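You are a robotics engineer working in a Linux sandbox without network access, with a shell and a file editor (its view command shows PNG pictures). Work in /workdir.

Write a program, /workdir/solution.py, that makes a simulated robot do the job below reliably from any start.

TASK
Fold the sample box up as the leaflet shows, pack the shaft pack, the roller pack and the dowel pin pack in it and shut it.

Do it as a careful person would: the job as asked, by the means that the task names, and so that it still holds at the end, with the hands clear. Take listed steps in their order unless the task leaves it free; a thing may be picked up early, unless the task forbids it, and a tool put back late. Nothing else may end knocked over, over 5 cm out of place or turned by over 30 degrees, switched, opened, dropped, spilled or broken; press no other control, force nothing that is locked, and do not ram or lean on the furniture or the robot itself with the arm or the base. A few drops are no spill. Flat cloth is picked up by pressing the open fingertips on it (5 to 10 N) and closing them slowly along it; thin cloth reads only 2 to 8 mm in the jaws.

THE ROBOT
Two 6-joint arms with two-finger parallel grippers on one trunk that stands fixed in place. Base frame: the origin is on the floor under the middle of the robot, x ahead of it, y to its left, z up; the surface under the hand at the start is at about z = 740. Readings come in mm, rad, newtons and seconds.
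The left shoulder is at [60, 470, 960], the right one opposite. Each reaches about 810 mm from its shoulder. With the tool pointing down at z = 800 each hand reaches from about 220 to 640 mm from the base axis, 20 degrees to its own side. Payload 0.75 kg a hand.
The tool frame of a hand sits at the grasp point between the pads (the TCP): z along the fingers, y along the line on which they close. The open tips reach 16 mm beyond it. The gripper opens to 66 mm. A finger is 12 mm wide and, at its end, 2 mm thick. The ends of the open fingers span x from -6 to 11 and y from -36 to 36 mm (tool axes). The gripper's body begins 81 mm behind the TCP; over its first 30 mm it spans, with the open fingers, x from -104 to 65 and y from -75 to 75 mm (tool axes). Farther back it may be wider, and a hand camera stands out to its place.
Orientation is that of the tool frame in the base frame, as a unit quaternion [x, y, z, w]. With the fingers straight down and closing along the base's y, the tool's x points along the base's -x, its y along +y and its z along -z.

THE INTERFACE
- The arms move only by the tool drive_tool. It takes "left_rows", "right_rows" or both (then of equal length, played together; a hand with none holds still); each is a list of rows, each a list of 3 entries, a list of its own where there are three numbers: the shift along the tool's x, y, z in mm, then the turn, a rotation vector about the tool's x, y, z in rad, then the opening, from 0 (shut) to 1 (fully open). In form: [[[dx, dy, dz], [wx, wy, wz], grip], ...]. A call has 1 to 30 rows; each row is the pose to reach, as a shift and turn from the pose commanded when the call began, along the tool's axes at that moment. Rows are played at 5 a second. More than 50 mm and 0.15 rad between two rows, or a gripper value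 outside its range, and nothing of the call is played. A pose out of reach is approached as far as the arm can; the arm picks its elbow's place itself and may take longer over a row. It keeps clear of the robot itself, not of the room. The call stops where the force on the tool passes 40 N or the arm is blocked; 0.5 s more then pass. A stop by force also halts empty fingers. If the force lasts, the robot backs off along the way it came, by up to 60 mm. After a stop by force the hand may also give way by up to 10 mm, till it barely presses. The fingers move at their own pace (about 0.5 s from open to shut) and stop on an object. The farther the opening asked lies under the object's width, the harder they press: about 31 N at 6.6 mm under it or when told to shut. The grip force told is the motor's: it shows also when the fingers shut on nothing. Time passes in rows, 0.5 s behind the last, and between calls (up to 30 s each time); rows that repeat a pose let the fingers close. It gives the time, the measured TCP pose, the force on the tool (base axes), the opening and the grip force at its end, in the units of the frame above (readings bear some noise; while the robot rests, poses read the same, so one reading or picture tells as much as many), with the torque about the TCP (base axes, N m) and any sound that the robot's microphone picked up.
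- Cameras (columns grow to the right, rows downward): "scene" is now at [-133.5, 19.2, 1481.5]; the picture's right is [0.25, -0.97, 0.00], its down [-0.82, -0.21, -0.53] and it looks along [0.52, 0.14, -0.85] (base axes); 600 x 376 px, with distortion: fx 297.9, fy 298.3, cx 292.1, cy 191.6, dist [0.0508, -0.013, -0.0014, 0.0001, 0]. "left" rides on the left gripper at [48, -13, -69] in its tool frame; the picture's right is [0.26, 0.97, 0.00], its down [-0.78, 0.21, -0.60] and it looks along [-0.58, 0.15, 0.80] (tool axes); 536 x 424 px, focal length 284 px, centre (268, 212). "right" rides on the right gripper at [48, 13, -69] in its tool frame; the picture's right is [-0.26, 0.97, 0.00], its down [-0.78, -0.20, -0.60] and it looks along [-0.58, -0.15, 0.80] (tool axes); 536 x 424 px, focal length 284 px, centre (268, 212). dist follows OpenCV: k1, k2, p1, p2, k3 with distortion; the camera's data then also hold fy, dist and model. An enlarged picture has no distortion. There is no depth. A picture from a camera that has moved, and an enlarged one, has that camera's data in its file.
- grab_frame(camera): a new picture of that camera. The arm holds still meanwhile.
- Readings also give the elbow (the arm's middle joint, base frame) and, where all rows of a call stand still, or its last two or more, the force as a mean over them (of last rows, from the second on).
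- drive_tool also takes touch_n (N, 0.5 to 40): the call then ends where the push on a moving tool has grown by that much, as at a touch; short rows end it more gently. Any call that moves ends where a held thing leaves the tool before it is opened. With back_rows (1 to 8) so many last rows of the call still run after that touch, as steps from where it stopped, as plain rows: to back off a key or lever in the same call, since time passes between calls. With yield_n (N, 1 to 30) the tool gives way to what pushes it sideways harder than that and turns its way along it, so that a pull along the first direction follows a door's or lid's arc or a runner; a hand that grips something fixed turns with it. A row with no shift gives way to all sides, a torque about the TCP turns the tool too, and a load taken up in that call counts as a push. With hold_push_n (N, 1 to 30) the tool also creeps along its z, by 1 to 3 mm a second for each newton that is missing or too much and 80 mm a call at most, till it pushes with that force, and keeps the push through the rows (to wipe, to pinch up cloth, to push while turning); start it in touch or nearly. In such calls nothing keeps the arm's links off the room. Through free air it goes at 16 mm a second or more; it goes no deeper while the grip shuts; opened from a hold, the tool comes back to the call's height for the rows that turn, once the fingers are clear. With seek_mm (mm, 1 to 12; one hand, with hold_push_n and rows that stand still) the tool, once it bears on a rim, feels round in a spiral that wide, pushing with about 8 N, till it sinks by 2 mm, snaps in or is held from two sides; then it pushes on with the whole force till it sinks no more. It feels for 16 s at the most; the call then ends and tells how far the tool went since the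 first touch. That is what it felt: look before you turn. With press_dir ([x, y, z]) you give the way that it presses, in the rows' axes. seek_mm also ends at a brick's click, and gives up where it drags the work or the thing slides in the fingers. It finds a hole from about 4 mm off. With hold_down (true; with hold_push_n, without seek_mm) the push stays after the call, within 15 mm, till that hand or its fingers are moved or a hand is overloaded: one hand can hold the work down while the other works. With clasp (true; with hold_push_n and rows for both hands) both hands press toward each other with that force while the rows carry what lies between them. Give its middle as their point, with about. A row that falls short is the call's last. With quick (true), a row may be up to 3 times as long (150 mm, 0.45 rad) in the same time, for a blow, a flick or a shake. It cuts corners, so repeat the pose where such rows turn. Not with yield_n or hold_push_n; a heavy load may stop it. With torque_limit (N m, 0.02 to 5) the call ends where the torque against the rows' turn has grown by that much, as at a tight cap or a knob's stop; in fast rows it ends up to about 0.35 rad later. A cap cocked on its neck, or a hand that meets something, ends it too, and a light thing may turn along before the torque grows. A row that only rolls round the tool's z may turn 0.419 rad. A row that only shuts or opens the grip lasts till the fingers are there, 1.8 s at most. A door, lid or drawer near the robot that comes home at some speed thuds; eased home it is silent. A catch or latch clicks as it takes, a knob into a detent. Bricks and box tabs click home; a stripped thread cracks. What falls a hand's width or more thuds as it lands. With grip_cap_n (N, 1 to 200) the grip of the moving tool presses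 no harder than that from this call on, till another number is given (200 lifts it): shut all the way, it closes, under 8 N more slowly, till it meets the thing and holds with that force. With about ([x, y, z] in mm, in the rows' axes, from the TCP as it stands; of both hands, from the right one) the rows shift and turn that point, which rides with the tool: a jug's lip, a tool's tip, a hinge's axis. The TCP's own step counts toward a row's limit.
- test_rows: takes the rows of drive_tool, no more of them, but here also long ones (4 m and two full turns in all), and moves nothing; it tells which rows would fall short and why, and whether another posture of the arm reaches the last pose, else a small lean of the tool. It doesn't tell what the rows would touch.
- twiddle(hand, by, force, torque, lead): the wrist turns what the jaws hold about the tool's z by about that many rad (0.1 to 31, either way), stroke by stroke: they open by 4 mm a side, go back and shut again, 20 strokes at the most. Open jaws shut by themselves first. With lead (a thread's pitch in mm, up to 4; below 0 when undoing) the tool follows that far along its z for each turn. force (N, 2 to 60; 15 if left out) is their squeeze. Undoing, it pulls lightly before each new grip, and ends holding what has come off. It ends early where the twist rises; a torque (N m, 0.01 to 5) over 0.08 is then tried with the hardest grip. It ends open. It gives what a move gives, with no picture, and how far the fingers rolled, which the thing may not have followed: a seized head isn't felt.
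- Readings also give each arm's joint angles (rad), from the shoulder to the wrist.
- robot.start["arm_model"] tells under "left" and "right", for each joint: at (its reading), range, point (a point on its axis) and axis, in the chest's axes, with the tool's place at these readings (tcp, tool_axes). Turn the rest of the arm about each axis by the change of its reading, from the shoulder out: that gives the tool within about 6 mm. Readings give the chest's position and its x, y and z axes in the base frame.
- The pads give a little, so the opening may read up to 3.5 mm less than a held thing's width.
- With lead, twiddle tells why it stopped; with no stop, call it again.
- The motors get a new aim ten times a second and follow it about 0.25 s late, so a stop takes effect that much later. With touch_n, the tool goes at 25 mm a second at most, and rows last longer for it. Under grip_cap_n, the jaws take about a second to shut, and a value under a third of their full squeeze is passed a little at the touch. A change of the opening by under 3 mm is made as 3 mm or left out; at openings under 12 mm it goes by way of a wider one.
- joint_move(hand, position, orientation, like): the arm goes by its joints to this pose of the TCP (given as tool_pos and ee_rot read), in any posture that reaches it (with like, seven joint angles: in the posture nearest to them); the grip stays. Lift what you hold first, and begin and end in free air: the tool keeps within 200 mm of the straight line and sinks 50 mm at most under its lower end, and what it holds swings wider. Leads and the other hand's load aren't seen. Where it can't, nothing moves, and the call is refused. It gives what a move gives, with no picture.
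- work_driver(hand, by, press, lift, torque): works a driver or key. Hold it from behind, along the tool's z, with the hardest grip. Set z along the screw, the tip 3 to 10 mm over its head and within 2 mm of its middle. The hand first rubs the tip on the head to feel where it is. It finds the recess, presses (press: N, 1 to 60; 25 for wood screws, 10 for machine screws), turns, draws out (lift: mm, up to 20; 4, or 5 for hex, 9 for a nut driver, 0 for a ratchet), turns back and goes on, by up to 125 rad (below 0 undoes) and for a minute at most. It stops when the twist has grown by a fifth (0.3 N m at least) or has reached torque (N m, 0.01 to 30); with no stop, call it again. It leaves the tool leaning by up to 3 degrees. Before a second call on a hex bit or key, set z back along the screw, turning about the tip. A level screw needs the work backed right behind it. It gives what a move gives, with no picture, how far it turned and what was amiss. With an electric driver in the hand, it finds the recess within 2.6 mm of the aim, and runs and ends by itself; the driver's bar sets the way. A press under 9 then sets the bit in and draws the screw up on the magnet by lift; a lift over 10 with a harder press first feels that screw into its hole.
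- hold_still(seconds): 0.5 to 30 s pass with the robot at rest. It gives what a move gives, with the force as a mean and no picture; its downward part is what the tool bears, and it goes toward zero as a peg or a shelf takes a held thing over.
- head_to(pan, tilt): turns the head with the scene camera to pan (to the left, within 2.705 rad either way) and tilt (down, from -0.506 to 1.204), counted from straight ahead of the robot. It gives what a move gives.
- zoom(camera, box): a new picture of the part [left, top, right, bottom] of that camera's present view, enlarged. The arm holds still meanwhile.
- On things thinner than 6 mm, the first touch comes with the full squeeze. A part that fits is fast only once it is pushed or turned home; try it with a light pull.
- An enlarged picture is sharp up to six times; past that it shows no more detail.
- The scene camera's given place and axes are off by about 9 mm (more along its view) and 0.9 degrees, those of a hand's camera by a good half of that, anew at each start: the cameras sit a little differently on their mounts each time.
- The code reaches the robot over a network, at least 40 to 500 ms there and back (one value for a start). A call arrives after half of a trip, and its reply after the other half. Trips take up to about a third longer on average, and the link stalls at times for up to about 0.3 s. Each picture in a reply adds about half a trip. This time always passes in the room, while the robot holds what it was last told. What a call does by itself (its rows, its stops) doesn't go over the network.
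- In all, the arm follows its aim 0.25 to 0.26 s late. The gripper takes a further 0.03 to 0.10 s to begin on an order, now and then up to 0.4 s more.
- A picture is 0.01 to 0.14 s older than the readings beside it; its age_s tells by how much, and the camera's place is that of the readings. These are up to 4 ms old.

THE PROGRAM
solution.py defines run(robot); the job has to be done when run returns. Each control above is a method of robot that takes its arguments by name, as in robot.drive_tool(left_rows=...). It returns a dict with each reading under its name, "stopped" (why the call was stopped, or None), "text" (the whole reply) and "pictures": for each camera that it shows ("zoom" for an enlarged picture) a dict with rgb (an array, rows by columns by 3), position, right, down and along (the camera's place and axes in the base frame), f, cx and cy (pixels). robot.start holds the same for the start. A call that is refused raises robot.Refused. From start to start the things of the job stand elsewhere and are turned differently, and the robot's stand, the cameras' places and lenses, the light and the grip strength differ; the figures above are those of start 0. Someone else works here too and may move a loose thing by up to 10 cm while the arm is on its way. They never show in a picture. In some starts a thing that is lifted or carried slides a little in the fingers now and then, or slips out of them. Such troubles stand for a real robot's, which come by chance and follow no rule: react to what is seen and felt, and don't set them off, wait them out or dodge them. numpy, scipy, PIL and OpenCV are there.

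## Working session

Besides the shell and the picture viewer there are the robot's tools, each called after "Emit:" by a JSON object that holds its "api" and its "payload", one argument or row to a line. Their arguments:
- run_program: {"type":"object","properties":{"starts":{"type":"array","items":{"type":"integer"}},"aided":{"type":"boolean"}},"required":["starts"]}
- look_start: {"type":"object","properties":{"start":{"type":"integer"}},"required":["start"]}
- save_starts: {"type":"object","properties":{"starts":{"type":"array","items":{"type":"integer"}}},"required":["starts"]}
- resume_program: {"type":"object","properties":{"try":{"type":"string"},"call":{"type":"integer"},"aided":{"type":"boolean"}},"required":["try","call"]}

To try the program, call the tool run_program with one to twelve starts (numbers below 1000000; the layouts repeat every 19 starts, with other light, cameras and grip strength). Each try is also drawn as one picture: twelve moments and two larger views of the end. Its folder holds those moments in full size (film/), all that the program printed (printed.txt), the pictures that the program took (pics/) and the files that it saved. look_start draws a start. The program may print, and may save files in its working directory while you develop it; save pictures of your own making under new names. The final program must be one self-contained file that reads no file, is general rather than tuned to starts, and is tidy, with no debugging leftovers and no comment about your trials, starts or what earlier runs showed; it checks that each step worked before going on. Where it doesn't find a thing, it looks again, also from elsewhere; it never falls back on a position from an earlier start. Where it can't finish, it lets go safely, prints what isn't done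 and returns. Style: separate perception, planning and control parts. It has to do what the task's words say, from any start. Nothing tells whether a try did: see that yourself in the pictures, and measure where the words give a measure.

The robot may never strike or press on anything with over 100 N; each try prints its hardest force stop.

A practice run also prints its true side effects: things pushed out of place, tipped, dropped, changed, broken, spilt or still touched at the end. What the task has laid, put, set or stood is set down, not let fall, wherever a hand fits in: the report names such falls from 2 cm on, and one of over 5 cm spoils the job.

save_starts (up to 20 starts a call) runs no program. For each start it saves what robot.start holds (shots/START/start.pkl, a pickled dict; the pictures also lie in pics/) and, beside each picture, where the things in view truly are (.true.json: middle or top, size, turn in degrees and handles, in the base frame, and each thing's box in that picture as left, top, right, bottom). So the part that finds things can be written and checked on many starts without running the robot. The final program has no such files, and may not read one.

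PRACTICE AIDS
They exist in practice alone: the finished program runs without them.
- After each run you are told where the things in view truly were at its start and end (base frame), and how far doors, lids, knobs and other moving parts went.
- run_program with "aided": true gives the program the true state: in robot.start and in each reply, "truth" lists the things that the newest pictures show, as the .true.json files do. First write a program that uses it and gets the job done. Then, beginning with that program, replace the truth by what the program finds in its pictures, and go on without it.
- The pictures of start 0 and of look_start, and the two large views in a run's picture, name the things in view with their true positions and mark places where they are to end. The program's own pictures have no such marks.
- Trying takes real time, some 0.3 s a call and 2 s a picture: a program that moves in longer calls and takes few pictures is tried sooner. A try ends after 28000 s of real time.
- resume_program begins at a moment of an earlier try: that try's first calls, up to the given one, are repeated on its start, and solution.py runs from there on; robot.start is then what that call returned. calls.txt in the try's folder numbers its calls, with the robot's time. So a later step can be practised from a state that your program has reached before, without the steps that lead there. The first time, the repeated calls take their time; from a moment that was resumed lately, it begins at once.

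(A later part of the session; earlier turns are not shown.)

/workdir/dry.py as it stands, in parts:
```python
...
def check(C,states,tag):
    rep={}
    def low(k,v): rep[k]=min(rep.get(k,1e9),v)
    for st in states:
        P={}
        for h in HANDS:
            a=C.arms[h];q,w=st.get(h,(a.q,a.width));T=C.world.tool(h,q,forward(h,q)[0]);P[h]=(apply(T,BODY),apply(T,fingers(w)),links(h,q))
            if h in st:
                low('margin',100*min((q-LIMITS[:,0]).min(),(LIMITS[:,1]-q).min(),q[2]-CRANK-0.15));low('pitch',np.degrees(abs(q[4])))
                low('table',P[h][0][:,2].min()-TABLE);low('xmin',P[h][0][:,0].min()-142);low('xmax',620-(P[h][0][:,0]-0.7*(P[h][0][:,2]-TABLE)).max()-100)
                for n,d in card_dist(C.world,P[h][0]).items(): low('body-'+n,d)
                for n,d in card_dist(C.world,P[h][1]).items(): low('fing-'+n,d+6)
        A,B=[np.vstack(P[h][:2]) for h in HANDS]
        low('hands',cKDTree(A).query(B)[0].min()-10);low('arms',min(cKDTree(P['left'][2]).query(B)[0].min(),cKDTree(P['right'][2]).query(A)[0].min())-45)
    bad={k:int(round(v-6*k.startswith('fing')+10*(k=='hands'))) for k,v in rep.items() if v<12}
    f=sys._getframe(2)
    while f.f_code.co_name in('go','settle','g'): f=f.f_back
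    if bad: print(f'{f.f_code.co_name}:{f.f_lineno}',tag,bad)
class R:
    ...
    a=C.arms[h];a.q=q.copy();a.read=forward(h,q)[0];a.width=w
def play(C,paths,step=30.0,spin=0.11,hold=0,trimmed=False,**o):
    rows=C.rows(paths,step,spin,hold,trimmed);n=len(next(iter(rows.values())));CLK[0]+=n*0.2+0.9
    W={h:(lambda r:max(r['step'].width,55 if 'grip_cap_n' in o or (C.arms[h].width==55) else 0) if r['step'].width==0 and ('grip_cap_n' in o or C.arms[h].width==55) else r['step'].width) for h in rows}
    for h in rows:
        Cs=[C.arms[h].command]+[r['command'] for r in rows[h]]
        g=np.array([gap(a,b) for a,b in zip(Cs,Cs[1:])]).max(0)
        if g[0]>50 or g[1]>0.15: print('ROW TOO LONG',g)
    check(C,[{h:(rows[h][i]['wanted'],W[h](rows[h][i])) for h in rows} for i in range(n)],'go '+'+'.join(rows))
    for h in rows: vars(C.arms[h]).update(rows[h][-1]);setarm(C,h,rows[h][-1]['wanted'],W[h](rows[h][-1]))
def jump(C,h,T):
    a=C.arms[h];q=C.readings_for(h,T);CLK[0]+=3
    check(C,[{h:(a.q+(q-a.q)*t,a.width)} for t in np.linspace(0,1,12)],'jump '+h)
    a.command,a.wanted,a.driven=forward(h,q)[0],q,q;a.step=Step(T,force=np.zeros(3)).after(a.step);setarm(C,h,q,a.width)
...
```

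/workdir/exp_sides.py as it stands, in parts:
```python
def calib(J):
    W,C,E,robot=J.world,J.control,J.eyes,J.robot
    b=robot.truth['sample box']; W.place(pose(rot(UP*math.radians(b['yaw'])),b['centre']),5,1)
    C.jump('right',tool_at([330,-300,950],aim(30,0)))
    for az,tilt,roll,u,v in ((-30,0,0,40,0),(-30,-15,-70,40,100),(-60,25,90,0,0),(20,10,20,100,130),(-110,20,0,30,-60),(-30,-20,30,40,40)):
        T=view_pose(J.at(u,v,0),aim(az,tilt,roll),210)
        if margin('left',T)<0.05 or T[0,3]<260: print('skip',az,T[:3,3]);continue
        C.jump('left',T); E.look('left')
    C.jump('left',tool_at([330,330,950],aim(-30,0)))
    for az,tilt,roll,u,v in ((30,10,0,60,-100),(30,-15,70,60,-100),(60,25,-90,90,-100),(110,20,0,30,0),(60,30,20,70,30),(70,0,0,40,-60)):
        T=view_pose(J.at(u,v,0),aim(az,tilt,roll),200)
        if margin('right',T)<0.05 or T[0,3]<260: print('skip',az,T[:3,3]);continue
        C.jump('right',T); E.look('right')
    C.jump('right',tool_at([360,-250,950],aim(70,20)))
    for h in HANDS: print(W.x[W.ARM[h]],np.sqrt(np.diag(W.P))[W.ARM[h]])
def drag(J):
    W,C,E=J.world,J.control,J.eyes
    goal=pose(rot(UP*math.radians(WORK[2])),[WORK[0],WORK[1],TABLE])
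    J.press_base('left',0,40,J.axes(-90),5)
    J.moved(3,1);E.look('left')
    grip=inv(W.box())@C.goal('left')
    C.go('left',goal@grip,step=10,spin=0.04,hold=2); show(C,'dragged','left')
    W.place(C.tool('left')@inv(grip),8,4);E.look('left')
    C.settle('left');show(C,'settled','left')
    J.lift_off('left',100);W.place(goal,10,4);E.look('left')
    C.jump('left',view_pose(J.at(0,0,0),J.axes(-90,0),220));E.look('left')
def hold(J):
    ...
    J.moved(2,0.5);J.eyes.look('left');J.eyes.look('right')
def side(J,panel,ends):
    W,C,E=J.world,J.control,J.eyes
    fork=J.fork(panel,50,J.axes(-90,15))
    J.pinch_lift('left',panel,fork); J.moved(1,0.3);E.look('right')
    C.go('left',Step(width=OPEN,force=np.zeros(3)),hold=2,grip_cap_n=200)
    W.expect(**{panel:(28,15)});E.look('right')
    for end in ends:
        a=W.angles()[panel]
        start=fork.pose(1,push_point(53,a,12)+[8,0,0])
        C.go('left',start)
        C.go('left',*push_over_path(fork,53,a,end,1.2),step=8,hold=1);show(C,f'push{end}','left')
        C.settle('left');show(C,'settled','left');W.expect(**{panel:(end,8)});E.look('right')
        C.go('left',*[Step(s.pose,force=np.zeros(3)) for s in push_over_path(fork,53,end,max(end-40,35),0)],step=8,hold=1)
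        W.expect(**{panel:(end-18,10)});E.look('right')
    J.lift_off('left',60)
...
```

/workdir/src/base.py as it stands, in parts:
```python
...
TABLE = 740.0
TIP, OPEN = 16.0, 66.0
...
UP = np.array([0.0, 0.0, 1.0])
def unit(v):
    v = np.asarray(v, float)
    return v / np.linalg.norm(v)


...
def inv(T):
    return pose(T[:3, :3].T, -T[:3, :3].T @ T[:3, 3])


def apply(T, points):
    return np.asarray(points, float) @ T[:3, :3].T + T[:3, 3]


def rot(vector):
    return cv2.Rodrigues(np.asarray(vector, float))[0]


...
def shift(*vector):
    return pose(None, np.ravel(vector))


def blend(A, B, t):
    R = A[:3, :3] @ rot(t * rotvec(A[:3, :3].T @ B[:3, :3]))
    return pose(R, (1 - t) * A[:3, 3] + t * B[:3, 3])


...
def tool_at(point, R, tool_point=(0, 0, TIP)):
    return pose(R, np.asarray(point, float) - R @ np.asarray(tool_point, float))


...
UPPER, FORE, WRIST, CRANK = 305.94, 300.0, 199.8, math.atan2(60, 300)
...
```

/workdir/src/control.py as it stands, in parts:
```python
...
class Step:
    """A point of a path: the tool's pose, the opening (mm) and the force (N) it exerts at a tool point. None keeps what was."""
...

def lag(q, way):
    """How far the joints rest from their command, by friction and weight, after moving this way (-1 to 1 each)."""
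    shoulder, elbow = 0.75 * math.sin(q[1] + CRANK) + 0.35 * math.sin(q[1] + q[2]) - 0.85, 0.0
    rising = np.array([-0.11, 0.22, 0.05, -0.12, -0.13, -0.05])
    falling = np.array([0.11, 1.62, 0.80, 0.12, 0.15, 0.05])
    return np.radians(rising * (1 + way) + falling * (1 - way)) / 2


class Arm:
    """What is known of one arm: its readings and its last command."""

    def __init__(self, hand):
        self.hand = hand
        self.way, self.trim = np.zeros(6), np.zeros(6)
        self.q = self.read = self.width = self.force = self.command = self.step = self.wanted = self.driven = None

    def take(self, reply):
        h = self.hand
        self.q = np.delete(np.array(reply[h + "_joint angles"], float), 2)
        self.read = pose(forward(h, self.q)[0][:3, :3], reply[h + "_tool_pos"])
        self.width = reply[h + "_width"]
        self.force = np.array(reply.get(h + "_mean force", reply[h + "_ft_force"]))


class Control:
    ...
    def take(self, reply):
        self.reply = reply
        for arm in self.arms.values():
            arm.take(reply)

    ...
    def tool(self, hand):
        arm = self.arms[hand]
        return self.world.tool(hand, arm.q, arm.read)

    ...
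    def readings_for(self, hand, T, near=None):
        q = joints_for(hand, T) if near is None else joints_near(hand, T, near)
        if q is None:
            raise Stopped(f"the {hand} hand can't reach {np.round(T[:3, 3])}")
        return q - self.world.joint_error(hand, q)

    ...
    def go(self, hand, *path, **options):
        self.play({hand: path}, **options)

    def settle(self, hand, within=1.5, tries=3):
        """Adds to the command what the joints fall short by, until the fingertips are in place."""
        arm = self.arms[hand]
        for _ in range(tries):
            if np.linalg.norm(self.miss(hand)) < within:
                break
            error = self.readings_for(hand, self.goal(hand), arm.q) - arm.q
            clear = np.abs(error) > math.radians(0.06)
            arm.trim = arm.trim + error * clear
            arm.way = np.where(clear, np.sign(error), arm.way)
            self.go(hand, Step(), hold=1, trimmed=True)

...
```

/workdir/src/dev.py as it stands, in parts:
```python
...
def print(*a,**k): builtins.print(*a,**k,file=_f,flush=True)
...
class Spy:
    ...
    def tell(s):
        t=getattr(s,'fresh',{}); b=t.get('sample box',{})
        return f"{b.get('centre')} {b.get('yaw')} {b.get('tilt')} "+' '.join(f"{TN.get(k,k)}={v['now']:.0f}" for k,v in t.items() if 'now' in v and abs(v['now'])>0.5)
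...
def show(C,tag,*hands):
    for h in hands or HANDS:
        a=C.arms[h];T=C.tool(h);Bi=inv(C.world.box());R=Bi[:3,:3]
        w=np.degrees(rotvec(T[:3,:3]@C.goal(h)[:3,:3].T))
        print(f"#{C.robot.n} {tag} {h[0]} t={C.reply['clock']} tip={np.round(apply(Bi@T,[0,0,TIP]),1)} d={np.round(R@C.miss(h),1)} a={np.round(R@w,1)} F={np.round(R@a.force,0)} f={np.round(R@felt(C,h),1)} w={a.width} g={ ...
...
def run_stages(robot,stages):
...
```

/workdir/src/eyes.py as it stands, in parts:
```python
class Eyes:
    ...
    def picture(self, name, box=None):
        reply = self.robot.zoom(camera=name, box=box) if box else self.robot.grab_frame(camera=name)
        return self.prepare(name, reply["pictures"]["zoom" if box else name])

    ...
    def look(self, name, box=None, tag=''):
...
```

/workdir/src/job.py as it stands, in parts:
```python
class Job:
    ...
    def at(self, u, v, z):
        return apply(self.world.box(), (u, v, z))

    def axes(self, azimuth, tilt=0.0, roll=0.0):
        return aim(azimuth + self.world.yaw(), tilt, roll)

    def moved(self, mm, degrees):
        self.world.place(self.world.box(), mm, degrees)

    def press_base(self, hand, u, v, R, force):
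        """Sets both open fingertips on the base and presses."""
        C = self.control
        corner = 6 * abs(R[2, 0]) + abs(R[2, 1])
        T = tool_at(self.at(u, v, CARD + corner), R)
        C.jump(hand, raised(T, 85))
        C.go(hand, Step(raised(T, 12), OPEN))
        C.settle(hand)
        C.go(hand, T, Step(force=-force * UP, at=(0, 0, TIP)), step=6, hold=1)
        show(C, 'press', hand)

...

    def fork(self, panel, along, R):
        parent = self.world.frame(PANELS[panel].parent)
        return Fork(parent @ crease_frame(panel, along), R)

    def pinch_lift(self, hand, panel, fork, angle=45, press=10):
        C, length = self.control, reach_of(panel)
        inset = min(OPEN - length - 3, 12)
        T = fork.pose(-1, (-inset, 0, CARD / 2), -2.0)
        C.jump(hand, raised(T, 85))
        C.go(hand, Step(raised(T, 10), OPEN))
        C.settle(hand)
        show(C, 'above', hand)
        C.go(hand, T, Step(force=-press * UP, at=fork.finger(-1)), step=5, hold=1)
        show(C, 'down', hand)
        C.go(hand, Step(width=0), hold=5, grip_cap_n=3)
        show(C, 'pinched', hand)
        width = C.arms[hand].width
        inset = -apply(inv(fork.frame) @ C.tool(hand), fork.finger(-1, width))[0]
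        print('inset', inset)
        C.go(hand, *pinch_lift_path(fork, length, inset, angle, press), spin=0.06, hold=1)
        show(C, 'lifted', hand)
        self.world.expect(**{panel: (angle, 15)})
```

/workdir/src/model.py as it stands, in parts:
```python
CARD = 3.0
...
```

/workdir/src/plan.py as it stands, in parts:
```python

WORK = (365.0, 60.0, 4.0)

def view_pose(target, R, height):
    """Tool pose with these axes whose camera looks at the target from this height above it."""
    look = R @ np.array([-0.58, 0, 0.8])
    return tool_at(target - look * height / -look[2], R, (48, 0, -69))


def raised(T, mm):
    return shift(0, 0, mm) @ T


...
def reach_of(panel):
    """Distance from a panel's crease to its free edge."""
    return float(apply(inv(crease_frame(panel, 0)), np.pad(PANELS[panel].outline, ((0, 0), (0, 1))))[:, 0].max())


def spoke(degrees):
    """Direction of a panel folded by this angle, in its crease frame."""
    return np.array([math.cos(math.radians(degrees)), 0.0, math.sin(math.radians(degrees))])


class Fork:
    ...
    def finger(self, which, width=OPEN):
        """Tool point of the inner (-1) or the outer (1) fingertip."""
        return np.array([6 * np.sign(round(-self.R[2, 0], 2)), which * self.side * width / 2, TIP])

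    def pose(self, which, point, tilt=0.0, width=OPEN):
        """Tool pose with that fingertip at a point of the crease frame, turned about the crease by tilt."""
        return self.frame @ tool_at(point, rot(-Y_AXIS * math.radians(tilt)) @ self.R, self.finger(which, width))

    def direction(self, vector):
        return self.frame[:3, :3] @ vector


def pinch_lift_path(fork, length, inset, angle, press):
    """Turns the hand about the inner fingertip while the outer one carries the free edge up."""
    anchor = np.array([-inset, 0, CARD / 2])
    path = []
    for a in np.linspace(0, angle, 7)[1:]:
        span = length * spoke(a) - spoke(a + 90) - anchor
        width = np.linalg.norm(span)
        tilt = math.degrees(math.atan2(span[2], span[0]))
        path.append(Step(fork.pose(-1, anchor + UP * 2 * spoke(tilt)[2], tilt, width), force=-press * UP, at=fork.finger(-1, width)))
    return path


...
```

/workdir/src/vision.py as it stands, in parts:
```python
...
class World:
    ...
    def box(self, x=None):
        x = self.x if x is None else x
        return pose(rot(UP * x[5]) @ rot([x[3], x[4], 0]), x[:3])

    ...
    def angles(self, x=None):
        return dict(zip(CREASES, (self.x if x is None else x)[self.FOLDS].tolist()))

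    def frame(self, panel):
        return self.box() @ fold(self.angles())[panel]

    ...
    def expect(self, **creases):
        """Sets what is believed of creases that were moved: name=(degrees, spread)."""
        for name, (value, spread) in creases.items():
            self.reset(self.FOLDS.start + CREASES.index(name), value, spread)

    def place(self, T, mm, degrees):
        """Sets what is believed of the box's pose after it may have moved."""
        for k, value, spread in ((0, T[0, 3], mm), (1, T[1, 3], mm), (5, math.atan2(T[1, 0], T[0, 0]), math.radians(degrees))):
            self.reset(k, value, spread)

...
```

```bash
cd /workdir && python3 - <<'E'
s=open('src/control.py').read()
a=s.index('def lag(');b=s.index('class Arm:')
s=s[:a]+'''def lag(q, way):
    """How far the joints rest from their command, by friction and weight, after moving this way (-1 to 1 each)."""
    upper, fore = UPPER * math.sin(q[1] + CRANK), FORE * math.sin(q[1] + q[2])
    hand = WRIST * (math.sin(q[1] + q[2]) * math.cos(q[4]) + math.cos(q[1] + q[2]) * math.sin(q[4]) * math.cos(q[3]))
    rising = np.array([-0.07, 0.38, -0.15, -0.30, -0.22, -0.22])
    falling = np.array([0.13, 2.05 + 0.004 * (upper + fore - 500), 0.75 + 0.0035 * (fore + hand - 300), 0.05, 0.25, 0.25])
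    return np.radians(rising * (1 + way) + falling * (1 - way)) / 2


'''+s[b:]
a=s.index('    def settle(');b=s.index('    def play(')
s=s[:a]+'''    def settle(self, hand, within=2.0, tries=3, level=False):
        """Adds to the command what the joints fall short by, until the fingertips are in place (level: at any height)."""
        arm = self.arms[hand]
        for _ in range(tries):
            miss = self.miss(hand) * (1, 1, not level)
            if np.linalg.norm(miss) < within:
                break
            error = self.readings_for(hand, shift(-miss) @ self.tool(hand) if level else self.goal(hand), arm.q) - arm.q
            sticky = np.array([False, True, True, False, False, False])
            beyond = error * arm.way < 0
            clear = np.abs(error) > np.radians(np.where(sticky & beyond, 0.25, 0.05))
            arm.trim = arm.trim + error * (clear & ~(sticky & beyond))
            arm.way = np.where(clear, np.sign(error), arm.way)
            self.go(hand, Step(), hold=1, trimmed=True)

'''+s[b:]
open('src/control.py','w').write(s)
s=open('src/plan.py').read()
s=s.replace("WORK = (365.0, 60.0, 4.0)","WORK = (388.0, 55.0, 5.0)")
s=s.replace('''def raised(''','''def on_table(x, y, yaw):
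    return pose(rot(UP * math.radians(yaw)), (x, y, TABLE))


def pressing(point, R):
    """Tool pose whose fingertips stand on a point with their lowest corners."""
    return tool_at(np.add(point, UP * (6 * abs(R[2, 0]) + abs(R[2, 1]))), R)


def raised(''')
open('src/plan.py','w').write(s)
s=open('src/job.py').read()
a=s.index('    def press_base(');b=s.index('    def fork(')
s=s[:a]+'''    def press(self, force, **places):
        """Sets the open fingertips of each hand on the card at its pose and presses."""
        C = self.control
        for hand, T in places.items():
            C.jump(hand, raised(T, 85))
        C.play({h: [Step(raised(T, 15), OPEN)] for h, T in places.items()})
        C.play({h: [T, Step(force=-force * UP, at=(0, 0, TIP))] for h, T in places.items()}, step=6, hold=1)
        show(C, 'press', *places)

    def lift_off(self, *hands, mm=85):
        C = self.control
        C.play({h: [Step(force=np.zeros(3)), raised(C.goal(h), 10), raised(C.goal(h), mm)] for h in hands})

    def drag(self, goal, force, *hands):
        """Slides the box under the pressing hands to a new pose."""
        C, start = self.control, self.world.box()
        grips = {h: inv(start) @ C.goal(h) for h in hands}
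        felt = {h: apply(inv(start) @ C.tool(h), (0, 0, TIP)) for h in hands}
        paths = {}
        for h in hands:
            poses = [blend(start, goal, t) @ grips[h] for t in np.linspace(0, 1, 5)]
            paths[h] = [Step(b, force=force * (0.25 * unit(b[:3, 3] - a[:3, 3] + 1e-6) - UP)) for a, b in zip(poses, poses[1:])]
        C.play(paths, step=10, spin=0.04, hold=1)
        show(C, 'dragged', *hands)
        for h in hands:
            C.settle(h, within=3, tries=2, level=True)
        C.play({h: [Step(pose(C.goal(h)[:3, :3], np.append(C.tool(h)[:2, 3], C.goal(h)[2, 3])), force=-force * UP)] for h in hands})
        show(C, 'drag end', *hands)
        self.world.place(goal, 8, 3)

'''+s[b:]
a=s.index('    def pinch_lift(')
s=s[:a]+'''    def pinch_lift(self, hand, panel, fork, angle=45, press=12):
        C, length = self.control, reach_of(panel)
        inset = min(OPEN - length - 5, 12)
        anchor = np.array([-inset, 0, CARD / 2])
        T = fork.pose(-1, anchor, -2.0)
        C.jump(hand, raised(T, 85))
        C.go(hand, Step(raised(T, 15), OPEN))
        show(C, 'above', hand)
        C.go(hand, T, Step(force=-press * UP, at=fork.finger(-1)), step=5, hold=1)
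        show(C, 'down', hand)
        anchor[:2] = apply(inv(fork.frame) @ C.tool(hand), fork.finger(-1))[:2]
        width = min(length - anchor[0] - 1, OPEN)
        C.go(hand, Step(fork.pose(-1, anchor, -2.2, width), 0, at=fork.finger(-1, width)), hold=2, grip_cap_n=6)
        show(C, 'pinched', hand)
        anchor[:2] = apply(inv(fork.frame) @ C.tool(hand), fork.finger(-1, C.arms[hand].width))[:2]
        print('anchor', anchor)
        C.go(hand, *pinch_lift_path(fork, length, anchor, angle, press), spin=0.06, hold=1)
        show(C, 'lifted', hand)
        self.world.expect(**{panel: (angle, 15)})
'''
open('src/job.py','w').write(s)
s=open('src/plan.py').read()
s=s.replace("def pinch_lift_path(fork, length, inset, angle, press):","def pinch_lift_path(fork, length, anchor, angle, press):").replace("    anchor = np.array([-inset, 0, CARD / 2])\n","").replace("span = length * spoke(a) - spoke(a + 90) - anchor","span = length * spoke(a) - spoke(a + 90) - anchor * (1, 0, 1)")
open('src/plan.py','w').write(s)
s=open('exp_sides.py').read()
a=s.index('def drag(');b=s.index('def side(')
s=s[:a]+'''def drag(J):
    W,C,E=J.world,J.control,J.eyes
    goal=on_table(*WORK)
    J.press(5,left=pressing(J.at(0,190,CARD),J.axes(-90)),right=pressing(J.at(0,-160,CARD),J.axes(90,30)))
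    J.drag(goal,5,'left','right')
    J.lift_off('left','right',mm=100);E.look('left');E.look('right')
    C.jump('left',view_pose(J.at(0,0,0),J.axes(-90,0),220));E.look('left')
def hold(J):
    J.press(15,right=pressing(J.at(0,-60,CARD),J.axes(90,40)))
    J.moved(2,0.5);J.eyes.look('left')
'''+s[b:]
s=s.replace("E.look('right')\n    C.go('left',Step(width=OPEN","E.look('left')\n    C.go('left',Step(width=OPEN")
a=s.index('def side(')
s=s[:a]+s[a:].replace("E.look('right')","E.look('left')").replace("1.2)","1.0)")
s=s.replace("((30,10,0,60,-100),(30,-15,70,60,-100),(60,25,-90,90,-100),(110,20,0,30,0),(60,30,20,70,30),(70,0,0,40,-60))","((50,0,0,110,-90),(90,10,30,30,-100),(60,25,-90,90,-100),(110,20,0,30,0),(70,30,-30,110,30),(70,0,0,40,-60))")
open('exp.py','w').write(s)
E
./mk exp.py && python3 dry.py
```

```text
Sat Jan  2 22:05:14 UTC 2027
== checkpoint calib call 0 t=0.0
press:804 go left+right {'fing-inner': 0, 'fing-lid': 0}
drag:820 go left+right {'fing-inner': 0, 'fing-back': 0, 'fing-lid': 0, 'fing-tabR': 2}
drag:824 go left+right {'fing-back': 0, 'fing-lid': 0}
lift_off:809 go left+right {'fing-inner': 0, 'fing-lid': 0}
== checkpoint drag call 0 t=0.0
press:804 go right {'fing-base': 0}
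== checkpoint hold call 0 t=0.0
pinch_lift:838 go left {'xmax': 9}
pinch_lift:840 go left {'xmax': -1, 'fing-base': 0, 'fing-sideR': 5}
pinch_lift:844 go left {'xmax': 1, 'fing-base': 0, 'fing-sideR': -1}
pinch_lift:848 go left {'xmax': 10, 'fing-base': 0, 'fing-sideR': 1}
side:957 go left {'fing-base': -1, 'fing-sideR': 6}
side:962 go left {'fing-base': -1, 'fing-sideR': 3}
side:963 go left {'fing-sideR': -1}
side:965 go left {'fing-sideR': -1}
side:963 go left {'fing-sideR': -1}
side:965 go left {'fing-sideR': 0}
side:963 go left {'fing-sideR': -1}
side:965 go left {'fing-sideR': 0}
Traceback (most recent call last):
  File "solution.py", line 924, in run_stages
    f(J); checkpoint(J,f.__name__)
    ~^^^
  File "solution.py", line 968, in side1
    def side1(J): side(J,'sideR',(60,90,105))
                  ~~~~^^^^^^^^^^^^^^^^^^^^^^^
  File "solution.py", line 967, in side
    J.lift_off('left',60)
    ~~~~~~~~~~^^^^^^^^^^^
  File "solution.py", line 809, in lift_off
    C.play({h: [Step(force=np.zeros(3)), raised(C.goal(h), 10), raised(C.goal(h), mm)] for h in hands})
                                                ~~~~~~^^^
  File "solution.py", line 560, in goal
    return self.arms[hand].step.pose
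           ~~~~~~~~~^^^^^^
KeyError: 60

sim s 103
```

```bash
cd /workdir && sed -i "s/J.lift_off('left',60)/J.lift_off('left',mm=60)/; s/        a=W.angles()\[panel\]/        a=W.angles()[panel]; assert a>10/" exp.py && sed -i "s/low('xmax',620-(P\[h\]\[0\]\[:,0\]-0.7\*(P\[h\]\[0\]\[:,2\]-TABLE)).max()-100)/low('xmax',555-(P[h][0][:,0]-0.7*(P[h][0][:,2]-TABLE)).max())/" dry.py && ./mk exp.py && python3 dry.py | grep -v "^[a-z_]*:[0-9]* go [a-z+]* {\('fing-[a-zA-Z]*': -\?[0-9],\? \?\)*}"
```

```text
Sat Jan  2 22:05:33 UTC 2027
== checkpoint calib call 0 t=0.0
== checkpoint drag call 0 t=0.0
== checkpoint hold call 0 t=0.0
== checkpoint side1 call 0 t=0.0
side:963 go left {'fing-sideL': -1, 'hands': 21}
side:965 go left {'fing-sideL': 0, 'hands': 21}
== checkpoint side2 call 0 t=0.0
sim s 130
```

Emit:
{"api": "run_program", "payload": {
  "starts": [10],
  "aided": true
}}

```text
start 10: the program ran to its end; ended at 70 s after 53 calls; force stops 0; side effects: samples is still touched; picture: runs/014_start10/film.png
truly, at the start (base frame, mm): sample box middle [347.0, 102.0, 741.0], turned -10.0 degrees; shaft pack middle [576.0, -216.0, 752.0], turned 97.0 degrees; sample box inside top [348.0, 104.0, 743.0], turned -10.0 degrees; roller pack middle [481.0, -209.0, 754.0], turned 160.0 degrees; dowel pin pack middle [258.0, -245.0, 750.0], turned -124.0 degrees; sample box back wall middle [366.0, 209.0, 741.0], turned to -0.0 degrees (shut 90.0, open 0.0); sample box left side middle [226.0, 124.0, 741.0], turned to 0.0 degrees (shut 90.0, open 0.0); sample box front wall middle [328.0, -4.0, 741.0], turned to -0.0 degrees (shut 90.0, open 0.0); sample box right side middle [469.0, 81.0, 741.0], turned to 0.0 degrees (shut 90.0, open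 0.0); sample box left back ear middle [245.0, 229.0, 741.0], turned to 0.0 degrees (shut 90.0, open 0.0); sample box wall top middle [323.0, -34.0, 741.0], turned to -0.0 degrees (shut 90.0, open 0.0); sample box left front ear middle [207.0, 18.0, 741.0], turned to -0.0 degrees (shut 90.0, open 0.0); sample box right back ear middle [487.0, 187.0, 741.0], turned to 0.0 degrees (shut 90.0, open 0.0); sample box inner wall middle [318.0, -63.0, 741.0], turned to -0.0 degrees (shut 90.0, open 0.0); sample box right front ear middle [450.0, -25.0, 741.0], turned to -0.0 degrees (shut 90.0, open 0.0); sample box lid middle [384.0, 310.0, 741.0], turned to 0.0 degrees (shut 90.0, open 0.0)
truly, at the end (base frame, mm): sample box middle [384.0, 65.0, 741.0], turned 3.0 degrees; shaft pack middle [576.0, -216.0, 752.0], turned 97.0 degrees; sample box inside top [384.0, 66.0, 743.0], turned 3.0 degrees; roller pack middle [481.0, -209.0, 754.0], turned 160.0 degrees; dowel pin pack middle [258.0, -245.0, 750.0], turned -124.0 degrees; sample box front wall middle [390.0, -43.0, 742.0], turned to 0.0 degrees (shut 90.0, open 0.0); sample box right side middle [507.0, 71.0, 742.0], turned to 0.5 degrees (shut 90.0, open 0.0); sample box wall top middle [391.0, -73.0, 742.0], turned to -0.0 degrees (shut 90.0, open 0.0); sample box right back ear middle [501.0, 179.0, 742.0], turned to 0.0 degrees (shut 90.0, open 0.0); sample box inner wall middle [393.0, -103.0, 742.0], turned to 0.0 degrees (shut 90.0, open 0.0); sample box back wall middle [378.0, 173.0, 742.0], turned to 0.0 degrees (shut 90.0, open 0.0); sample box right front ear middle [512.0, -36.0, 742.0], turned to 0.0 degrees (shut 90.0, open 0.0); sample box left front ear middle [267.0, -49.0, 742.0], turned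 to 0.0 degrees (shut 90.0, open 0.0); sample box left side middle [261.0, 58.0, 742.0], turned to 0.0 degrees (shut 90.0, open 0.0); sample box right lid wing middle [485.0, 285.0, 742.0], turned to 0.0 degrees (shut 90.0, open 0.0); sample box lid middle [373.0, 276.0, 742.0], turned to -0.0 degrees (shut 90.0, open 0.0)
truly, parts that move: sample box back wall turns from 90 (shut) to 0 (open) degrees: -0 at the start, -0 to -0 on the way, 0 at the end; sample box left side turns from 90 (shut) to 0 (open) degrees: 0 at the start, 0 to 0 on the way, 0 at the end; sample box front wall turns from 90 (shut) to 0 (open) degrees: -0 at the start, -0 to -0 on the way, 0 at the end; sample box right side turns from 90 (shut) to 0 (open) degrees: 0 at the start, 0 to 0.6 on the way, 0.5 at the end; sample box left back ear turns from 90 (shut) to 0 (open) degrees: 0 at the start, 0 to 0 on the way, 0 at the end; sample box wall top turns from 90 (shut) to 0 (open) degrees: -0 at the start, -0.1 to -0 on the way, -0 at the end; sample box left front ear turns from 90 (shut) to 0 (open) degrees: -0 at the start, -0 to -0 on the way, 0 at the end; sample box right back ear turns from 90 (shut) to 0 (open) degrees: 0 at the start, 0 to 0 on the way, 0 at the end
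```

```bash
cd /workdir && tail -n +12 runs/014_start10/log.txt | cut -c1-200
```

```text
  #26  right s=0.83 n=181 z=2 [345.5  99.5] -10.3  | T [347.0, 102.0, 741.0] -10.0 0 
[-0.01 -0.01  0.01  0.05 -0.01 -0.02 -0.63  1.17 -3.26  0.01 -0.   -0.    0.  ] [0.   0.   0.   0.   0.   0.01 0.67 0.67 0.68 0.   0.   0.01 0.  ]
[-0.01 -0.   -0.    0.02  0.03 -0.05 -0.4  -1.85  6.25  0.    0.01  0.    0.  ] [0.   0.   0.01 0.   0.   0.01 0.75 0.78 0.94 0.   0.   0.01 0.  ]
== checkpoint calib call 27 t=34.4
#31 press l t=40.6 tip=[ -2.2 190.4   3. ] d=[-2.2  0.4 -0. ] a=[-0.1 -0.1 -0.3] F=[-0.  1. 12.] f=[-1.1  0.4 -1.5] w=65.5 g=0.1
#31 press r t=40.6 tip=[  -2.4 -161.5    7.4] d=[-2.4 -1.5  1.4] a=[-0.2 -0.1  0.3] F=[1. 1. 6.] f=[0.3 0.6 0.1] w=66.1 g=0.0
#32 dragged l t=43.9 tip=[ -1.3 151.3   3.1] d=[-1.   4.2  0.1] a=[-0.4  0.   1.8] F=[-5.  6.  7.] f=[-1.  -0.9  2.2] w=66.1 g=0.0
#32 dragged r t=43.9 tip=[  83.  -186.8    7.4] d=[-8.9  3.7  1.4] a=[-0.6 -0.2  1.7] F=[-9. -3. 14.] f=[ 2.8 -1.   1.4] w=66.1 g=0.1
#36 drag end l t=48.2 tip=[ -0.7 145.4   2.9] d=[ 0.2  0.6 -0.1] a=[-0.   0.2  1.3] F=[ 2. -2. 11.] f=[ 0.8 -0.3 -5.3] w=65.5 g=0.0
#36 drag end r t=48.2 tip=[  91.2 -190.3    7.4] d=[ 0.1 -0.3  1.4] a=[-0.5 -0.4  1. ] F=[ 3.  3. 10.] f=[ 1.3  2.  -3.5] w=66.1 g=0.1
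  #38  left s=0.75 n=129 z=3 [383.1  62.7] 2.1  | T [385.0, 66.0, 742.0] 2.0 0 
  #39  right s=0.74 n=159 z=1 [383.   63.2] 2.1  | T [385.0, 66.0, 742.0] 2.0 0 
  #41  left s=0.82 n=178 z=1 [383.2  63. ] 2.1  | T [385.0, 66.0, 742.0] 2.0 0 
== checkpoint drag call 41 t=51.7
#44 press r t=56.7 tip=[ -0.5 -61.6   8.3] d=[-0.5 -1.6  1.4] a=[-1.1 -0.5  0.4] F=[ 4.  7. 20.] f=[ 0.5  0.3 -8.4] w=65.5 g=0.2
  #45  left s=0.82 n=139 z=1 [382.7  62. ] 2.3  | T [385.0, 65.0, 741.0] 3.0 0 
== checkpoint hold call 45 t=56.7
#47 above l t=59.8 tip=[121.4  46.8  17.5] d=[-0.1  2.6 -0.9] a=[0.2 0.1 0.2] F=[ 2. -1.  3.] f=[-0.2 -0.   0.2] w=66.1 g=0.1
#48 down l t=61.9 tip=[121.4  47.1   4.3] d=[-0.1  2.9  0.9] a=[ 1.3 -1.1 -0.5] F=[ 2. -4. 21.] f=[-0.3  0.8 -4.3] w=66.1 g=0.0
#49 pinched l t=63.2 tip=[119.   47.1   4.7] d=[ 0.5 -0.3  1.3] a=[ 1.3 -1.6 -1.2] F=[ 11. -11.   5.] f=[-0.4  1.  -2.1] w=60.9 g=5.0
anchor [-7.86  3.57  1.5 ]
#50 lifted l t=67.5 tip=[101.7  54.3  12.3] d=[ -9.    6.6 -10.8] a=[-0.1  2.   1.6] F=[ 1. -2.  0.] f=[-2.6  2.7 -2.4] w=0.0 g=0.0
  #51  left s=0.58 n=13 z=1 [382.9  62. ] 2.2 sideR=36 | T [384.0, 65.0, 741.0] 3.0 0 
  #53  left s=0.79 n=71 z=5 [383.   62.1] 2.6  | T [384.0, 65.0, 741.0] 3.0 0 
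Traceback (most recent call last):
  File "solution.py", line 924, in run_stages
    f(J); checkpoint(J,f.__name__)
    ~^^^
  File "solution.py", line 968, in side1
    def side1(J): side(J,'sideR',(60,90,105))
                  ~~~~^^^^^^^^^^^^^^^^^^^^^^^
  File "solution.py", line 960, in side
    a=W.angles()[panel]; assert a>10
                                ^^^^
AssertionError

#53 fail l t=69.6 tip=[111.9  45.7  28.3] d=[ 1.3 -1.4  5.2] a=[-0.3 -0.1  0.1] F=[-1.  1. -1.] f=[ 6.8 -6.2 -3.5] w=65.5 g=0.1
#53 fail r t=69.6 tip=[ -1.  -60.7   8.2] d=[-0.8 -1.7  1.4] a=[-1.3 -0.7  0.4] F=[ 3.  5. 22.] f=[ 0.3  0.  -7.2] w=65.8 g=0.0
```

```bash
cd /workdir && python3 - <<'E'
s=open('src/job.py').read()
a=s.index('    def pinch_lift(')
s=s[:a]+'''    def pinch_lift(self, hand, panel, fork, angle=45, press=10):
        C, length = self.control, reach_of(panel)
        anchor, tilt = np.array([-min(OPEN - length - 5, 12), 0, CARD / 2]), -3.3
        T = fork.pose(-1, anchor, tilt)
        C.jump(hand, raised(T, 85))
        C.go(hand, Step(raised(T, 15), OPEN))
        show(C, 'above', hand)
        C.go(hand, T, Step(force=-press * UP, at=fork.finger(-1, 40)), step=5, hold=1)
        for _ in range(3):
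            show(C, f'down {fork.tilt(C.tool(hand)):.1f}', hand)
            anchor[:2] = apply(inv(fork.frame) @ C.tool(hand), fork.finger(-1))[:2]
            if fork.tilt(C.tool(hand)) < -2.3:
                break
            tilt -= fork.tilt(C.tool(hand)) + 3.0
            C.go(hand, fork.pose(-1, anchor, tilt), hold=1)
        width = min(length - anchor[0] - 1, OPEN)
        C.go(hand, Step(fork.pose(-1, anchor, tilt, width), 0), hold=3, grip_cap_n=7)
        show(C, f'pinched {fork.tilt(C.tool(hand)):.1f}', hand)
        anchor[:2] = apply(inv(fork.frame) @ C.tool(hand), fork.finger(-1, C.arms[hand].width))[:2]
        print('anchor', anchor)
        for s in pinch_lift_path(fork, length, anchor, angle, press):
            C.go(hand, s, spin=0.06, hold=1)
            show(C, f'lifted {fork.tilt(C.tool(hand)):.1f} {apply(inv(fork.frame) @ C.tool(hand), fork.finger(-1, C.arms[hand].width))}', hand)
            if C.arms[hand].width < 30: break
        self.world.expect(**{panel: (angle, 15)})
'''
open('src/job.py','w').write(s)
s=open('src/plan.py').read()
s=s.replace('''    def direction(self''','''    def tilt(self, T):
        """How far the line from the inner to the outer fingertip rises (degrees)."""
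        return math.degrees(math.asin(self.side * self.frame[:3, 2] @ T[:3, 1]))

    def direction(self''')
open('src/plan.py','w').write(s)
E
sed -i 's/J.fork(panel,50,J.axes(-90,15))/J.fork(panel,62,J.axes(-90,4))/' exp.py; ./mk exp.py; python3 dry.py | grep -v "^[a-z_]*:[0-9]* go [a-z+]* {\('fing-[a-zA-Z]*': -\?[0-9]*,\? \?\)*}"; ./mk exp.py 14 hold
```

```text
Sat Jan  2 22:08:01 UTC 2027
== checkpoint calib call 0 t=0.0
== checkpoint drag call 0 t=0.0
== checkpoint hold call 0 t=0.0
pinch_lift:857 go left {'fing-base': 1, 'fing-sideR': 5, 'hands': 22}
pinch_lift:857 go left {'fing-base': 1, 'fing-sideR': 5, 'hands': 7}
pinch_lift:857 go left {'fing-base': 1, 'fing-sideR': 5, 'hands': 7}
pinch_lift:857 go left {'fing-base': 1, 'fing-sideR': 6, 'hands': 7}
side:967 go left {'fing-base': -1, 'fing-sideR': 6, 'hands': 7}
side:972 go left {'fing-base': -1, 'fing-sideR': 3, 'hands': 7}
side:973 go left {'fing-sideR': -1, 'hands': 17}
side:975 go left {'fing-sideR': 0, 'hands': 17}
side:973 go left {'fing-sideR': -1, 'hands': 7}
side:975 go left {'fing-sideR': 0, 'hands': 7}
== checkpoint side1 call 0 t=0.0
pinch_lift:840 jump left {'hands': 19}
pinch_lift:857 go left {'fing-base': 0, 'fing-sideL': 4, 'hands': 22}
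pinch_lift:857 go left {'fing-base': 1, 'fing-sideL': 4, 'hands': 8}
pinch_lift:857 go left {'fing-base': 1, 'fing-sideL': 4, 'hands': 8}
pinch_lift:857 go left {'fing-base': 1, 'fing-sideL': 5, 'hands': 7}
side:967 go left {'fing-base': -1, 'hands': 7}
side:972 go left {'fing-base': -1, 'fing-sideL': 4, 'hands': 8}
side:973 go left {'fing-sideL': -1, 'hands': 6}
side:975 go left {'fing-sideL': 0, 'hands': 6}
== checkpoint side2 call 0 t=0.0
sim s 141
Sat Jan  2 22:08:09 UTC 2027
resume runs/014_start10 call 45
```

Emit:
{"api": "resume_program", "payload": {
  "try": "runs/014_start10",
  "call": 45,
  "aided": true
}}

```text
start 10: the program ran to its end; ended at 72 s after 11 calls; force stops 0; side effects: samples is still touched; picture: runs/015_start10/film.png
truly, at the start (base frame, mm): sample box middle [347.0, 102.0, 741.0], turned -10.0 degrees; shaft pack middle [576.0, -216.0, 752.0], turned 97.0 degrees; sample box inside top [348.0, 104.0, 743.0], turned -10.0 degrees; roller pack middle [481.0, -209.0, 754.0], turned 160.0 degrees; dowel pin pack middle [258.0, -245.0, 750.0], turned -124.0 degrees; sample box back wall middle [366.0, 209.0, 741.0], turned to -0.0 degrees (shut 90.0, open 0.0); sample box left side middle [226.0, 124.0, 741.0], turned to 0.0 degrees (shut 90.0, open 0.0); sample box front wall middle [328.0, -4.0, 741.0], turned to -0.0 degrees (shut 90.0, open 0.0); sample box right side middle [469.0, 81.0, 741.0], turned to 0.0 degrees (shut 90.0, open 0.0); sample box left back ear middle [245.0, 229.0, 741.0], turned to 0.0 degrees (shut 90.0, open 0.0); sample box wall top middle [323.0, -34.0, 741.0], turned to -0.0 degrees (shut 90.0, open 0.0); sample box left front ear middle [207.0, 18.0, 741.0], turned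 to -0.0 degrees (shut 90.0, open 0.0); sample box right back ear middle [487.0, 187.0, 741.0], turned to 0.0 degrees (shut 90.0, open 0.0); sample box inner wall middle [318.0, -63.0, 741.0], turned to -0.0 degrees (shut 90.0, open 0.0); sample box right front ear middle [450.0, -25.0, 741.0], turned to -0.0 degrees (shut 90.0, open 0.0); sample box lid middle [384.0, 310.0, 741.0], turned to 0.0 degrees (shut 90.0, open 0.0)
truly, at the end (base frame, mm): sample box middle [381.0, 65.0, 741.0], turned 5.0 degrees; shaft pack middle [576.0, -216.0, 752.0], turned 97.0 degrees; sample box inside top [381.0, 67.0, 743.0], turned 5.0 degrees; roller pack middle [481.0, -209.0, 754.0], turned 160.0 degrees; dowel pin pack middle [258.0, -245.0, 750.0], turned -124.0 degrees; sample box front wall middle [390.0, -43.0, 742.0], turned to 0.0 degrees (shut 90.0, open 0.0); sample box right side middle [504.0, 75.0, 742.0], turned to 0.0 degrees (shut 90.0, open 0.0); sample box right back ear middle [495.0, 183.0, 742.0], turned to 0.0 degrees (shut 90.0, open 0.0); sample box wall top middle [392.0, -72.0, 742.0], turned to -0.0 degrees (shut 90.0, open 0.0); sample box inner wall middle [395.0, -102.0, 742.0], turned to 0.0 degrees (shut 90.0, open 0.0); sample box right front ear middle [512.0, -32.0, 742.0], turned to 0.0 degrees (shut 90.0, open 0.0); sample box left front ear middle [267.0, -52.0, 742.0], turned to 0.0 degrees (shut 90.0, open 0.0); sample box back wall middle [372.0, 173.0, 742.0], turned to 0.0 degrees (shut 90.0, open 0.0); sample box left side middle [258.0, 55.0, 742.0], turned to 0.0 degrees (shut 90.0, open 0.0); sample box right lid wing middle [475.0, 288.0, 742.0], turned to 0.0 degrees (shut 90.0, open 0.0); leaflet middle [664.0, 210.0,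 873.0], turned -92.0 degrees
truly, parts that move: sample box back wall turns from 90 (shut) to 0 (open) degrees: -0 at the start, -0 to -0 on the way, 0 at the end; sample box left side turns from 90 (shut) to 0 (open) degrees: 0 at the start, 0 to 0 on the way, 0 at the end; sample box front wall turns from 90 (shut) to 0 (open) degrees: -0 at the start, -0 to -0 on the way, 0 at the end; sample box right side turns from 90 (shut) to 0 (open) degrees: 0 at the start, 0 to 14 on the way, 0 at the end; sample box left back ear turns from 90 (shut) to 0 (open) degrees: 0 at the start, 0 to 0 on the way, 0 at the end; sample box wall top turns from 90 (shut) to 0 (open) degrees: -0 at the start, -0.1 to -0 on the way, -0 at the end; sample box left front ear turns from 90 (shut) to 0 (open) degrees: -0 at the start, -0 to -0 on the way, 0 at the end; sample box right back ear turns from 90 (shut) to 0 (open) degrees: 0 at the start, 0 to 0 on the way, 0 at the end
```

```bash
cd /workdir; ls runs | tail -1; cat runs/015*/log.txt | cut -c1-200
```

```text
015_start10
#47 above l t=59.9 tip=[120.4  57.5  15.2] d=[-1.1  1.5 -1.3] a=[0.4 0.5 0.3] F=[ 1. -1.  4.] f=[ 1.  -0.8 -0.5] w=66.1 g=0.0
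#48 down -2.7 l t=61.8 tip=[120.7  57.    2.3] d=[-0.8  1.   0.8] a=[ 0.4 -0.6 -0.2] F=[ 3. -3. 17.] f=[-1.   0.8 -4.9] w=64.7 g=0.1
#49 pinched -2.3 l t=63.5 tip=[119.2  58.1   2.5] d=[1.1 1.  0.9] a=[ 0.2 -1.  -0.4] F=[ 9. -7.  3.] f=[-1.6  1.1 -4.8] w=58.9 g=5.6
anchor [-6.66  2.28  1.5 ]
#50 lifted 4.6 [-4.34  4.36  1.96] l t=65.5 tip=[119.6  60.3   6.1] d=[0.1 2.  0.3] a=[-0.1 -0.3 -0.2] F=[ 12. -10.   2.] f=[-1.4  1.  -6.7] w=55.1 g=5.9
#51 lifted 10.7 [-4.38  4.52  2.01] l t=66.8 tip=[119.   60.6   9. ] d=[ 0.2  2.3 -0.4] a=[0.  0.3 0.1] F=[13. -9.  3.] f=[ 0.4 -0.4 -8.6] w=54.8 g=5.6
#52 lifted 16.2 [-2.62  3.91  2.7 ] l t=68.6 tip=[110.7  60.2   9.5] d=[-7.   1.9 -3.5] a=[0.1 1.5 0.9] F=[ 3. -2.  1.] f=[ 1.3 -0.8 -5.3] w=35.1 g=0.0
#53 lifted 22.3 [0.9  4.43 2.63] l t=69.9 tip=[104.6  60.6   7.5] d=[-11.6   2.3  -8.8] a=[0.1 2.2 1.3] F=[ 3. -5. -0.] f=[ 1.2 -0.3 -3.3] w=15.7 g=0.5
  #54  left NOFIT [382.7  62. ] 2.3 sideR=45~15 | T [383.0, 65.0, 741.0] 3.0 0 
  #56  left s=0.85 n=89 z=41 [381.6  62.4] 3.8  | T [381.0, 65.0, 741.0] 5.0 0 
Traceback (most recent call last):
  File "solution.py", line 934, in run_stages
    f(J); checkpoint(J,f.__name__)
    ~^^^
  File "solution.py", line 978, in side1
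    def side1(J): side(J,'sideR',(60,90,105))
                  ~~~~^^^^^^^^^^^^^^^^^^^^^^^
  File "solution.py", line 970, in side
    a=W.angles()[panel]; assert a>10
                                ^^^^
AssertionError

#56 fail l t=71.7 tip=[119.2  52.7  18.7] d=[ 0.5 -1.9  2.4] a=[-0.1 -0.1 -0.4] F=[ 2. -2. -4.] f=[ 0.8 -0.5 -0.5] w=65.8 g=0.2
#56 fail r t=71.7 tip=[ -1.4 -61.7   8.3] d=[-1.2 -2.2  1.4] a=[-1.4 -0.6  0.5] F=[ 3.  5. 23.] f=[ 0.7  0.3 -7.1] w=65.8 g=0.2
```

```bash
cd /workdir && cp exp.py exp_sides.py && python3 - <<'E'
s=open('exp.py').read()
a=s.index('def side(')
s=s[:a]+'''def trial(J,panel,cap,press,angle,spin,extra=0):
    W,C,E=J.world,J.control,J.eyes; hand='left'; length=53
    fork=J.fork(panel,62,J.axes(-90,0))
    anchor, tilt = np.array([-10, 0, CARD / 2]), -3.5
    T = fork.pose(-1, anchor, tilt)
    C.go(hand, Step(raised(T, 15), OPEN),grip_cap_n=200)
    C.go(hand, T, Step(force=-press * UP, at=fork.finger(-1, 40)), step=5, hold=1)
    A=lambda s=-1:apply(inv(fork.frame) @ C.tool(hand), fork.finger(s, C.arms[hand].width))
    say=lambda t:print(f'{t} t={C.reply["clock"]} tilt={fork.tilt(C.tool(hand)):.1f} A={A()} B={A(1)} w={C.arms[hand].width} g={C.reply["left_grasp_force"]}')
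    print('--- cap',cap,'press',press,'angle',angle,'spin',spin);say('down')
    anchor[:2] = A()[:2]
    width = min(length - anchor[0] - 1, OPEN)
    C.go(hand, Step(fork.pose(-1, anchor, tilt, width), 0), hold=3, grip_cap_n=cap);say('pinch')
    C.go(hand, Step(fork.pose(-1, anchor, -2.4, width),at=fork.finger(-1,width)), hold=1);say('unload')
    anchor[:2] = A()[:2]
    C.go(hand, *pinch_lift_path(fork, length, anchor, angle, press)[1::2], spin=spin);say('lift')
    for k in range(extra):
        if C.arms[hand].width<45:break
        E.picture('left');print(J.robot.tell());C.take(J.robot.hold_still(seconds=1.5));say('wait')
    C.go(hand,Step(raised(C.goal(hand),4),OPEN,force=np.zeros(3)),hold=2,grip_cap_n=200)
    C.go(hand,raised(T,40))
    J.moved(2,1);W.expect(**{panel:(5,10)});E.look('left')
    return W.angles()[panel]
def tests(J):
    f=J.fork('sideR',62,J.axes(-90,0));J.control.jump('left',raised(f.pose(-1,(-10,0,0)),60))
    for cap,press,angle,spin,extra in ((5,10,13,0.11,4),(7,10,13,0.11,4),(12,18,13,0.11,4),(5,10,32,0.11,1),(7,12,32,0.11,1),(12,18,32,0.11,1)):
        if trial(J,'sideR',cap,press,angle,spin,extra)>4: break
def run(robot): run_stages(robot,[calib,drag,hold,tests])
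'''
open('exp.py','w').write(s)
E
./mk exp.py 14 hold
```

```text
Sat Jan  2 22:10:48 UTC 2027
resume runs/014_start10 call 45
```

Emit:
{"api": "resume_program", "payload": {
  "try": "runs/014_start10",
  "call": 45,
  "aided": true
}}

```text
start 10: the program ran to its end; ended at 158 s after 75 calls; force stops 0; side effects: samples is still touched; picture: runs/016_start10/film.png
truly, at the start (base frame, mm): sample box middle [347.0, 102.0, 741.0], turned -10.0 degrees; shaft pack middle [576.0, -216.0, 752.0], turned 97.0 degrees; sample box inside top [348.0, 104.0, 743.0], turned -10.0 degrees; roller pack middle [481.0, -209.0, 754.0], turned 160.0 degrees; dowel pin pack middle [258.0, -245.0, 750.0], turned -124.0 degrees; sample box back wall middle [366.0, 209.0, 741.0], turned to -0.0 degrees (shut 90.0, open 0.0); sample box left side middle [226.0, 124.0, 741.0], turned to 0.0 degrees (shut 90.0, open 0.0); sample box front wall middle [328.0, -4.0, 741.0], turned to -0.0 degrees (shut 90.0, open 0.0); sample box right side middle [469.0, 81.0, 741.0], turned to 0.0 degrees (shut 90.0, open 0.0); sample box left back ear middle [245.0, 229.0, 741.0], turned to 0.0 degrees (shut 90.0, open 0.0); sample box wall top middle [323.0, -34.0, 741.0], turned to -0.0 degrees (shut 90.0, open 0.0); sample box left front ear middle [207.0, 18.0, 741.0], turned to -0.0 degrees (shut 90.0, open 0.0); sample box right back ear middle [487.0, 187.0, 741.0], turned to 0.0 degrees (shut 90.0, open 0.0); sample box inner wall middle [318.0, -63.0, 741.0], turned to -0.0 degrees (shut 90.0, open 0.0); sample box right front ear middle [450.0, -25.0, 741.0], turned to -0.0 degrees (shut 90.0, open 0.0); sample box lid middle [384.0, 310.0, 741.0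], turned to 0.0 degrees (shut 90.0, open 0.0)
truly, at the end (base frame, mm): sample box middle [376.0, 66.0, 741.0], turned 8.0 degrees; shaft pack middle [576.0, -216.0, 752.0], turned 97.0 degrees; sample box inside top [375.0, 68.0, 743.0], turned 8.0 degrees; roller pack middle [481.0, -209.0, 754.0], turned 160.0 degrees; dowel pin pack middle [258.0, -245.0, 750.0], turned -124.0 degrees; sample box front wall middle [390.0, -41.0, 742.0], turned to 0.1 degrees (shut 90.0, open 0.0); sample box wall top middle [394.0, -71.0, 742.0], turned to -0.0 degrees (shut 90.0, open 0.0); sample box right back ear middle [482.0, 189.0, 747.0], turned to 0.0 degrees (shut 90.0, open 0.0); sample box right side middle [497.0, 83.0, 747.0], turned to 11.4 degrees (shut 90.0, open 0.0); sample box inner wall middle [398.0, -100.0, 742.0], turned to 0.0 degrees (shut 90.0, open 0.0); sample box right front ear middle [512.0, -24.0, 747.0], turned to 0.0 degrees (shut 90.0, open 0.0); sample box left front ear middle [268.0, -57.0, 742.0], turned to 0.0 degrees (shut 90.0, open 0.0); sample box left side middle [254.0, 49.0, 742.0], turned to 0.0 degrees (shut 90.0, open 0.0); sample box back wall middle [361.0, 173.0, 742.0], turned to 0.0 degrees (shut 90.0, open 0.0); sample box right lid wing middle [458.0, 294.0, 742.0], turned to 0.0 degrees (shut 90.0, open 0.0); leaflet middle [664.0, 210.0, 873.0], turned -92.0 degrees
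truly, parts that move: sample box back wall turns from 90 (shut) to 0 (open) degrees: -0 at the start, -0 to -0 on the way, 0 at the end; sample box left side turns from 90 (shut) to 0 (open) degrees: 0 at the start, 0 to 0 on the way, 0 at the end; sample box front wall turns from 90 (shut) to 0 (open) degrees: -0 at the start, -0 to 0.1 on the way, 0.1 at the end; sample box right side turns from 90 (shut) to 0 (open) degrees: 0 at the start, 0 to 30.5 on the way, 11.4 at the end; sample box left back ear turns from 90 (shut) to 0 (open) degrees: 0 at the start, 0 to 0 on the way, 0 at the end; sample box wall top turns from 90 (shut) to 0 (open) degrees: -0 at the start, -0 to -0 on the way, -0 at the end; sample box left front ear turns from 90 (shut) to 0 (open) degrees: -0 at the start, -0 to -0 on the way, 0 at the end; sample box right back ear turns from 90 (shut) to 0 (open) degrees: 0 at the start, 0 to 0 on the way, 0 at the end
```

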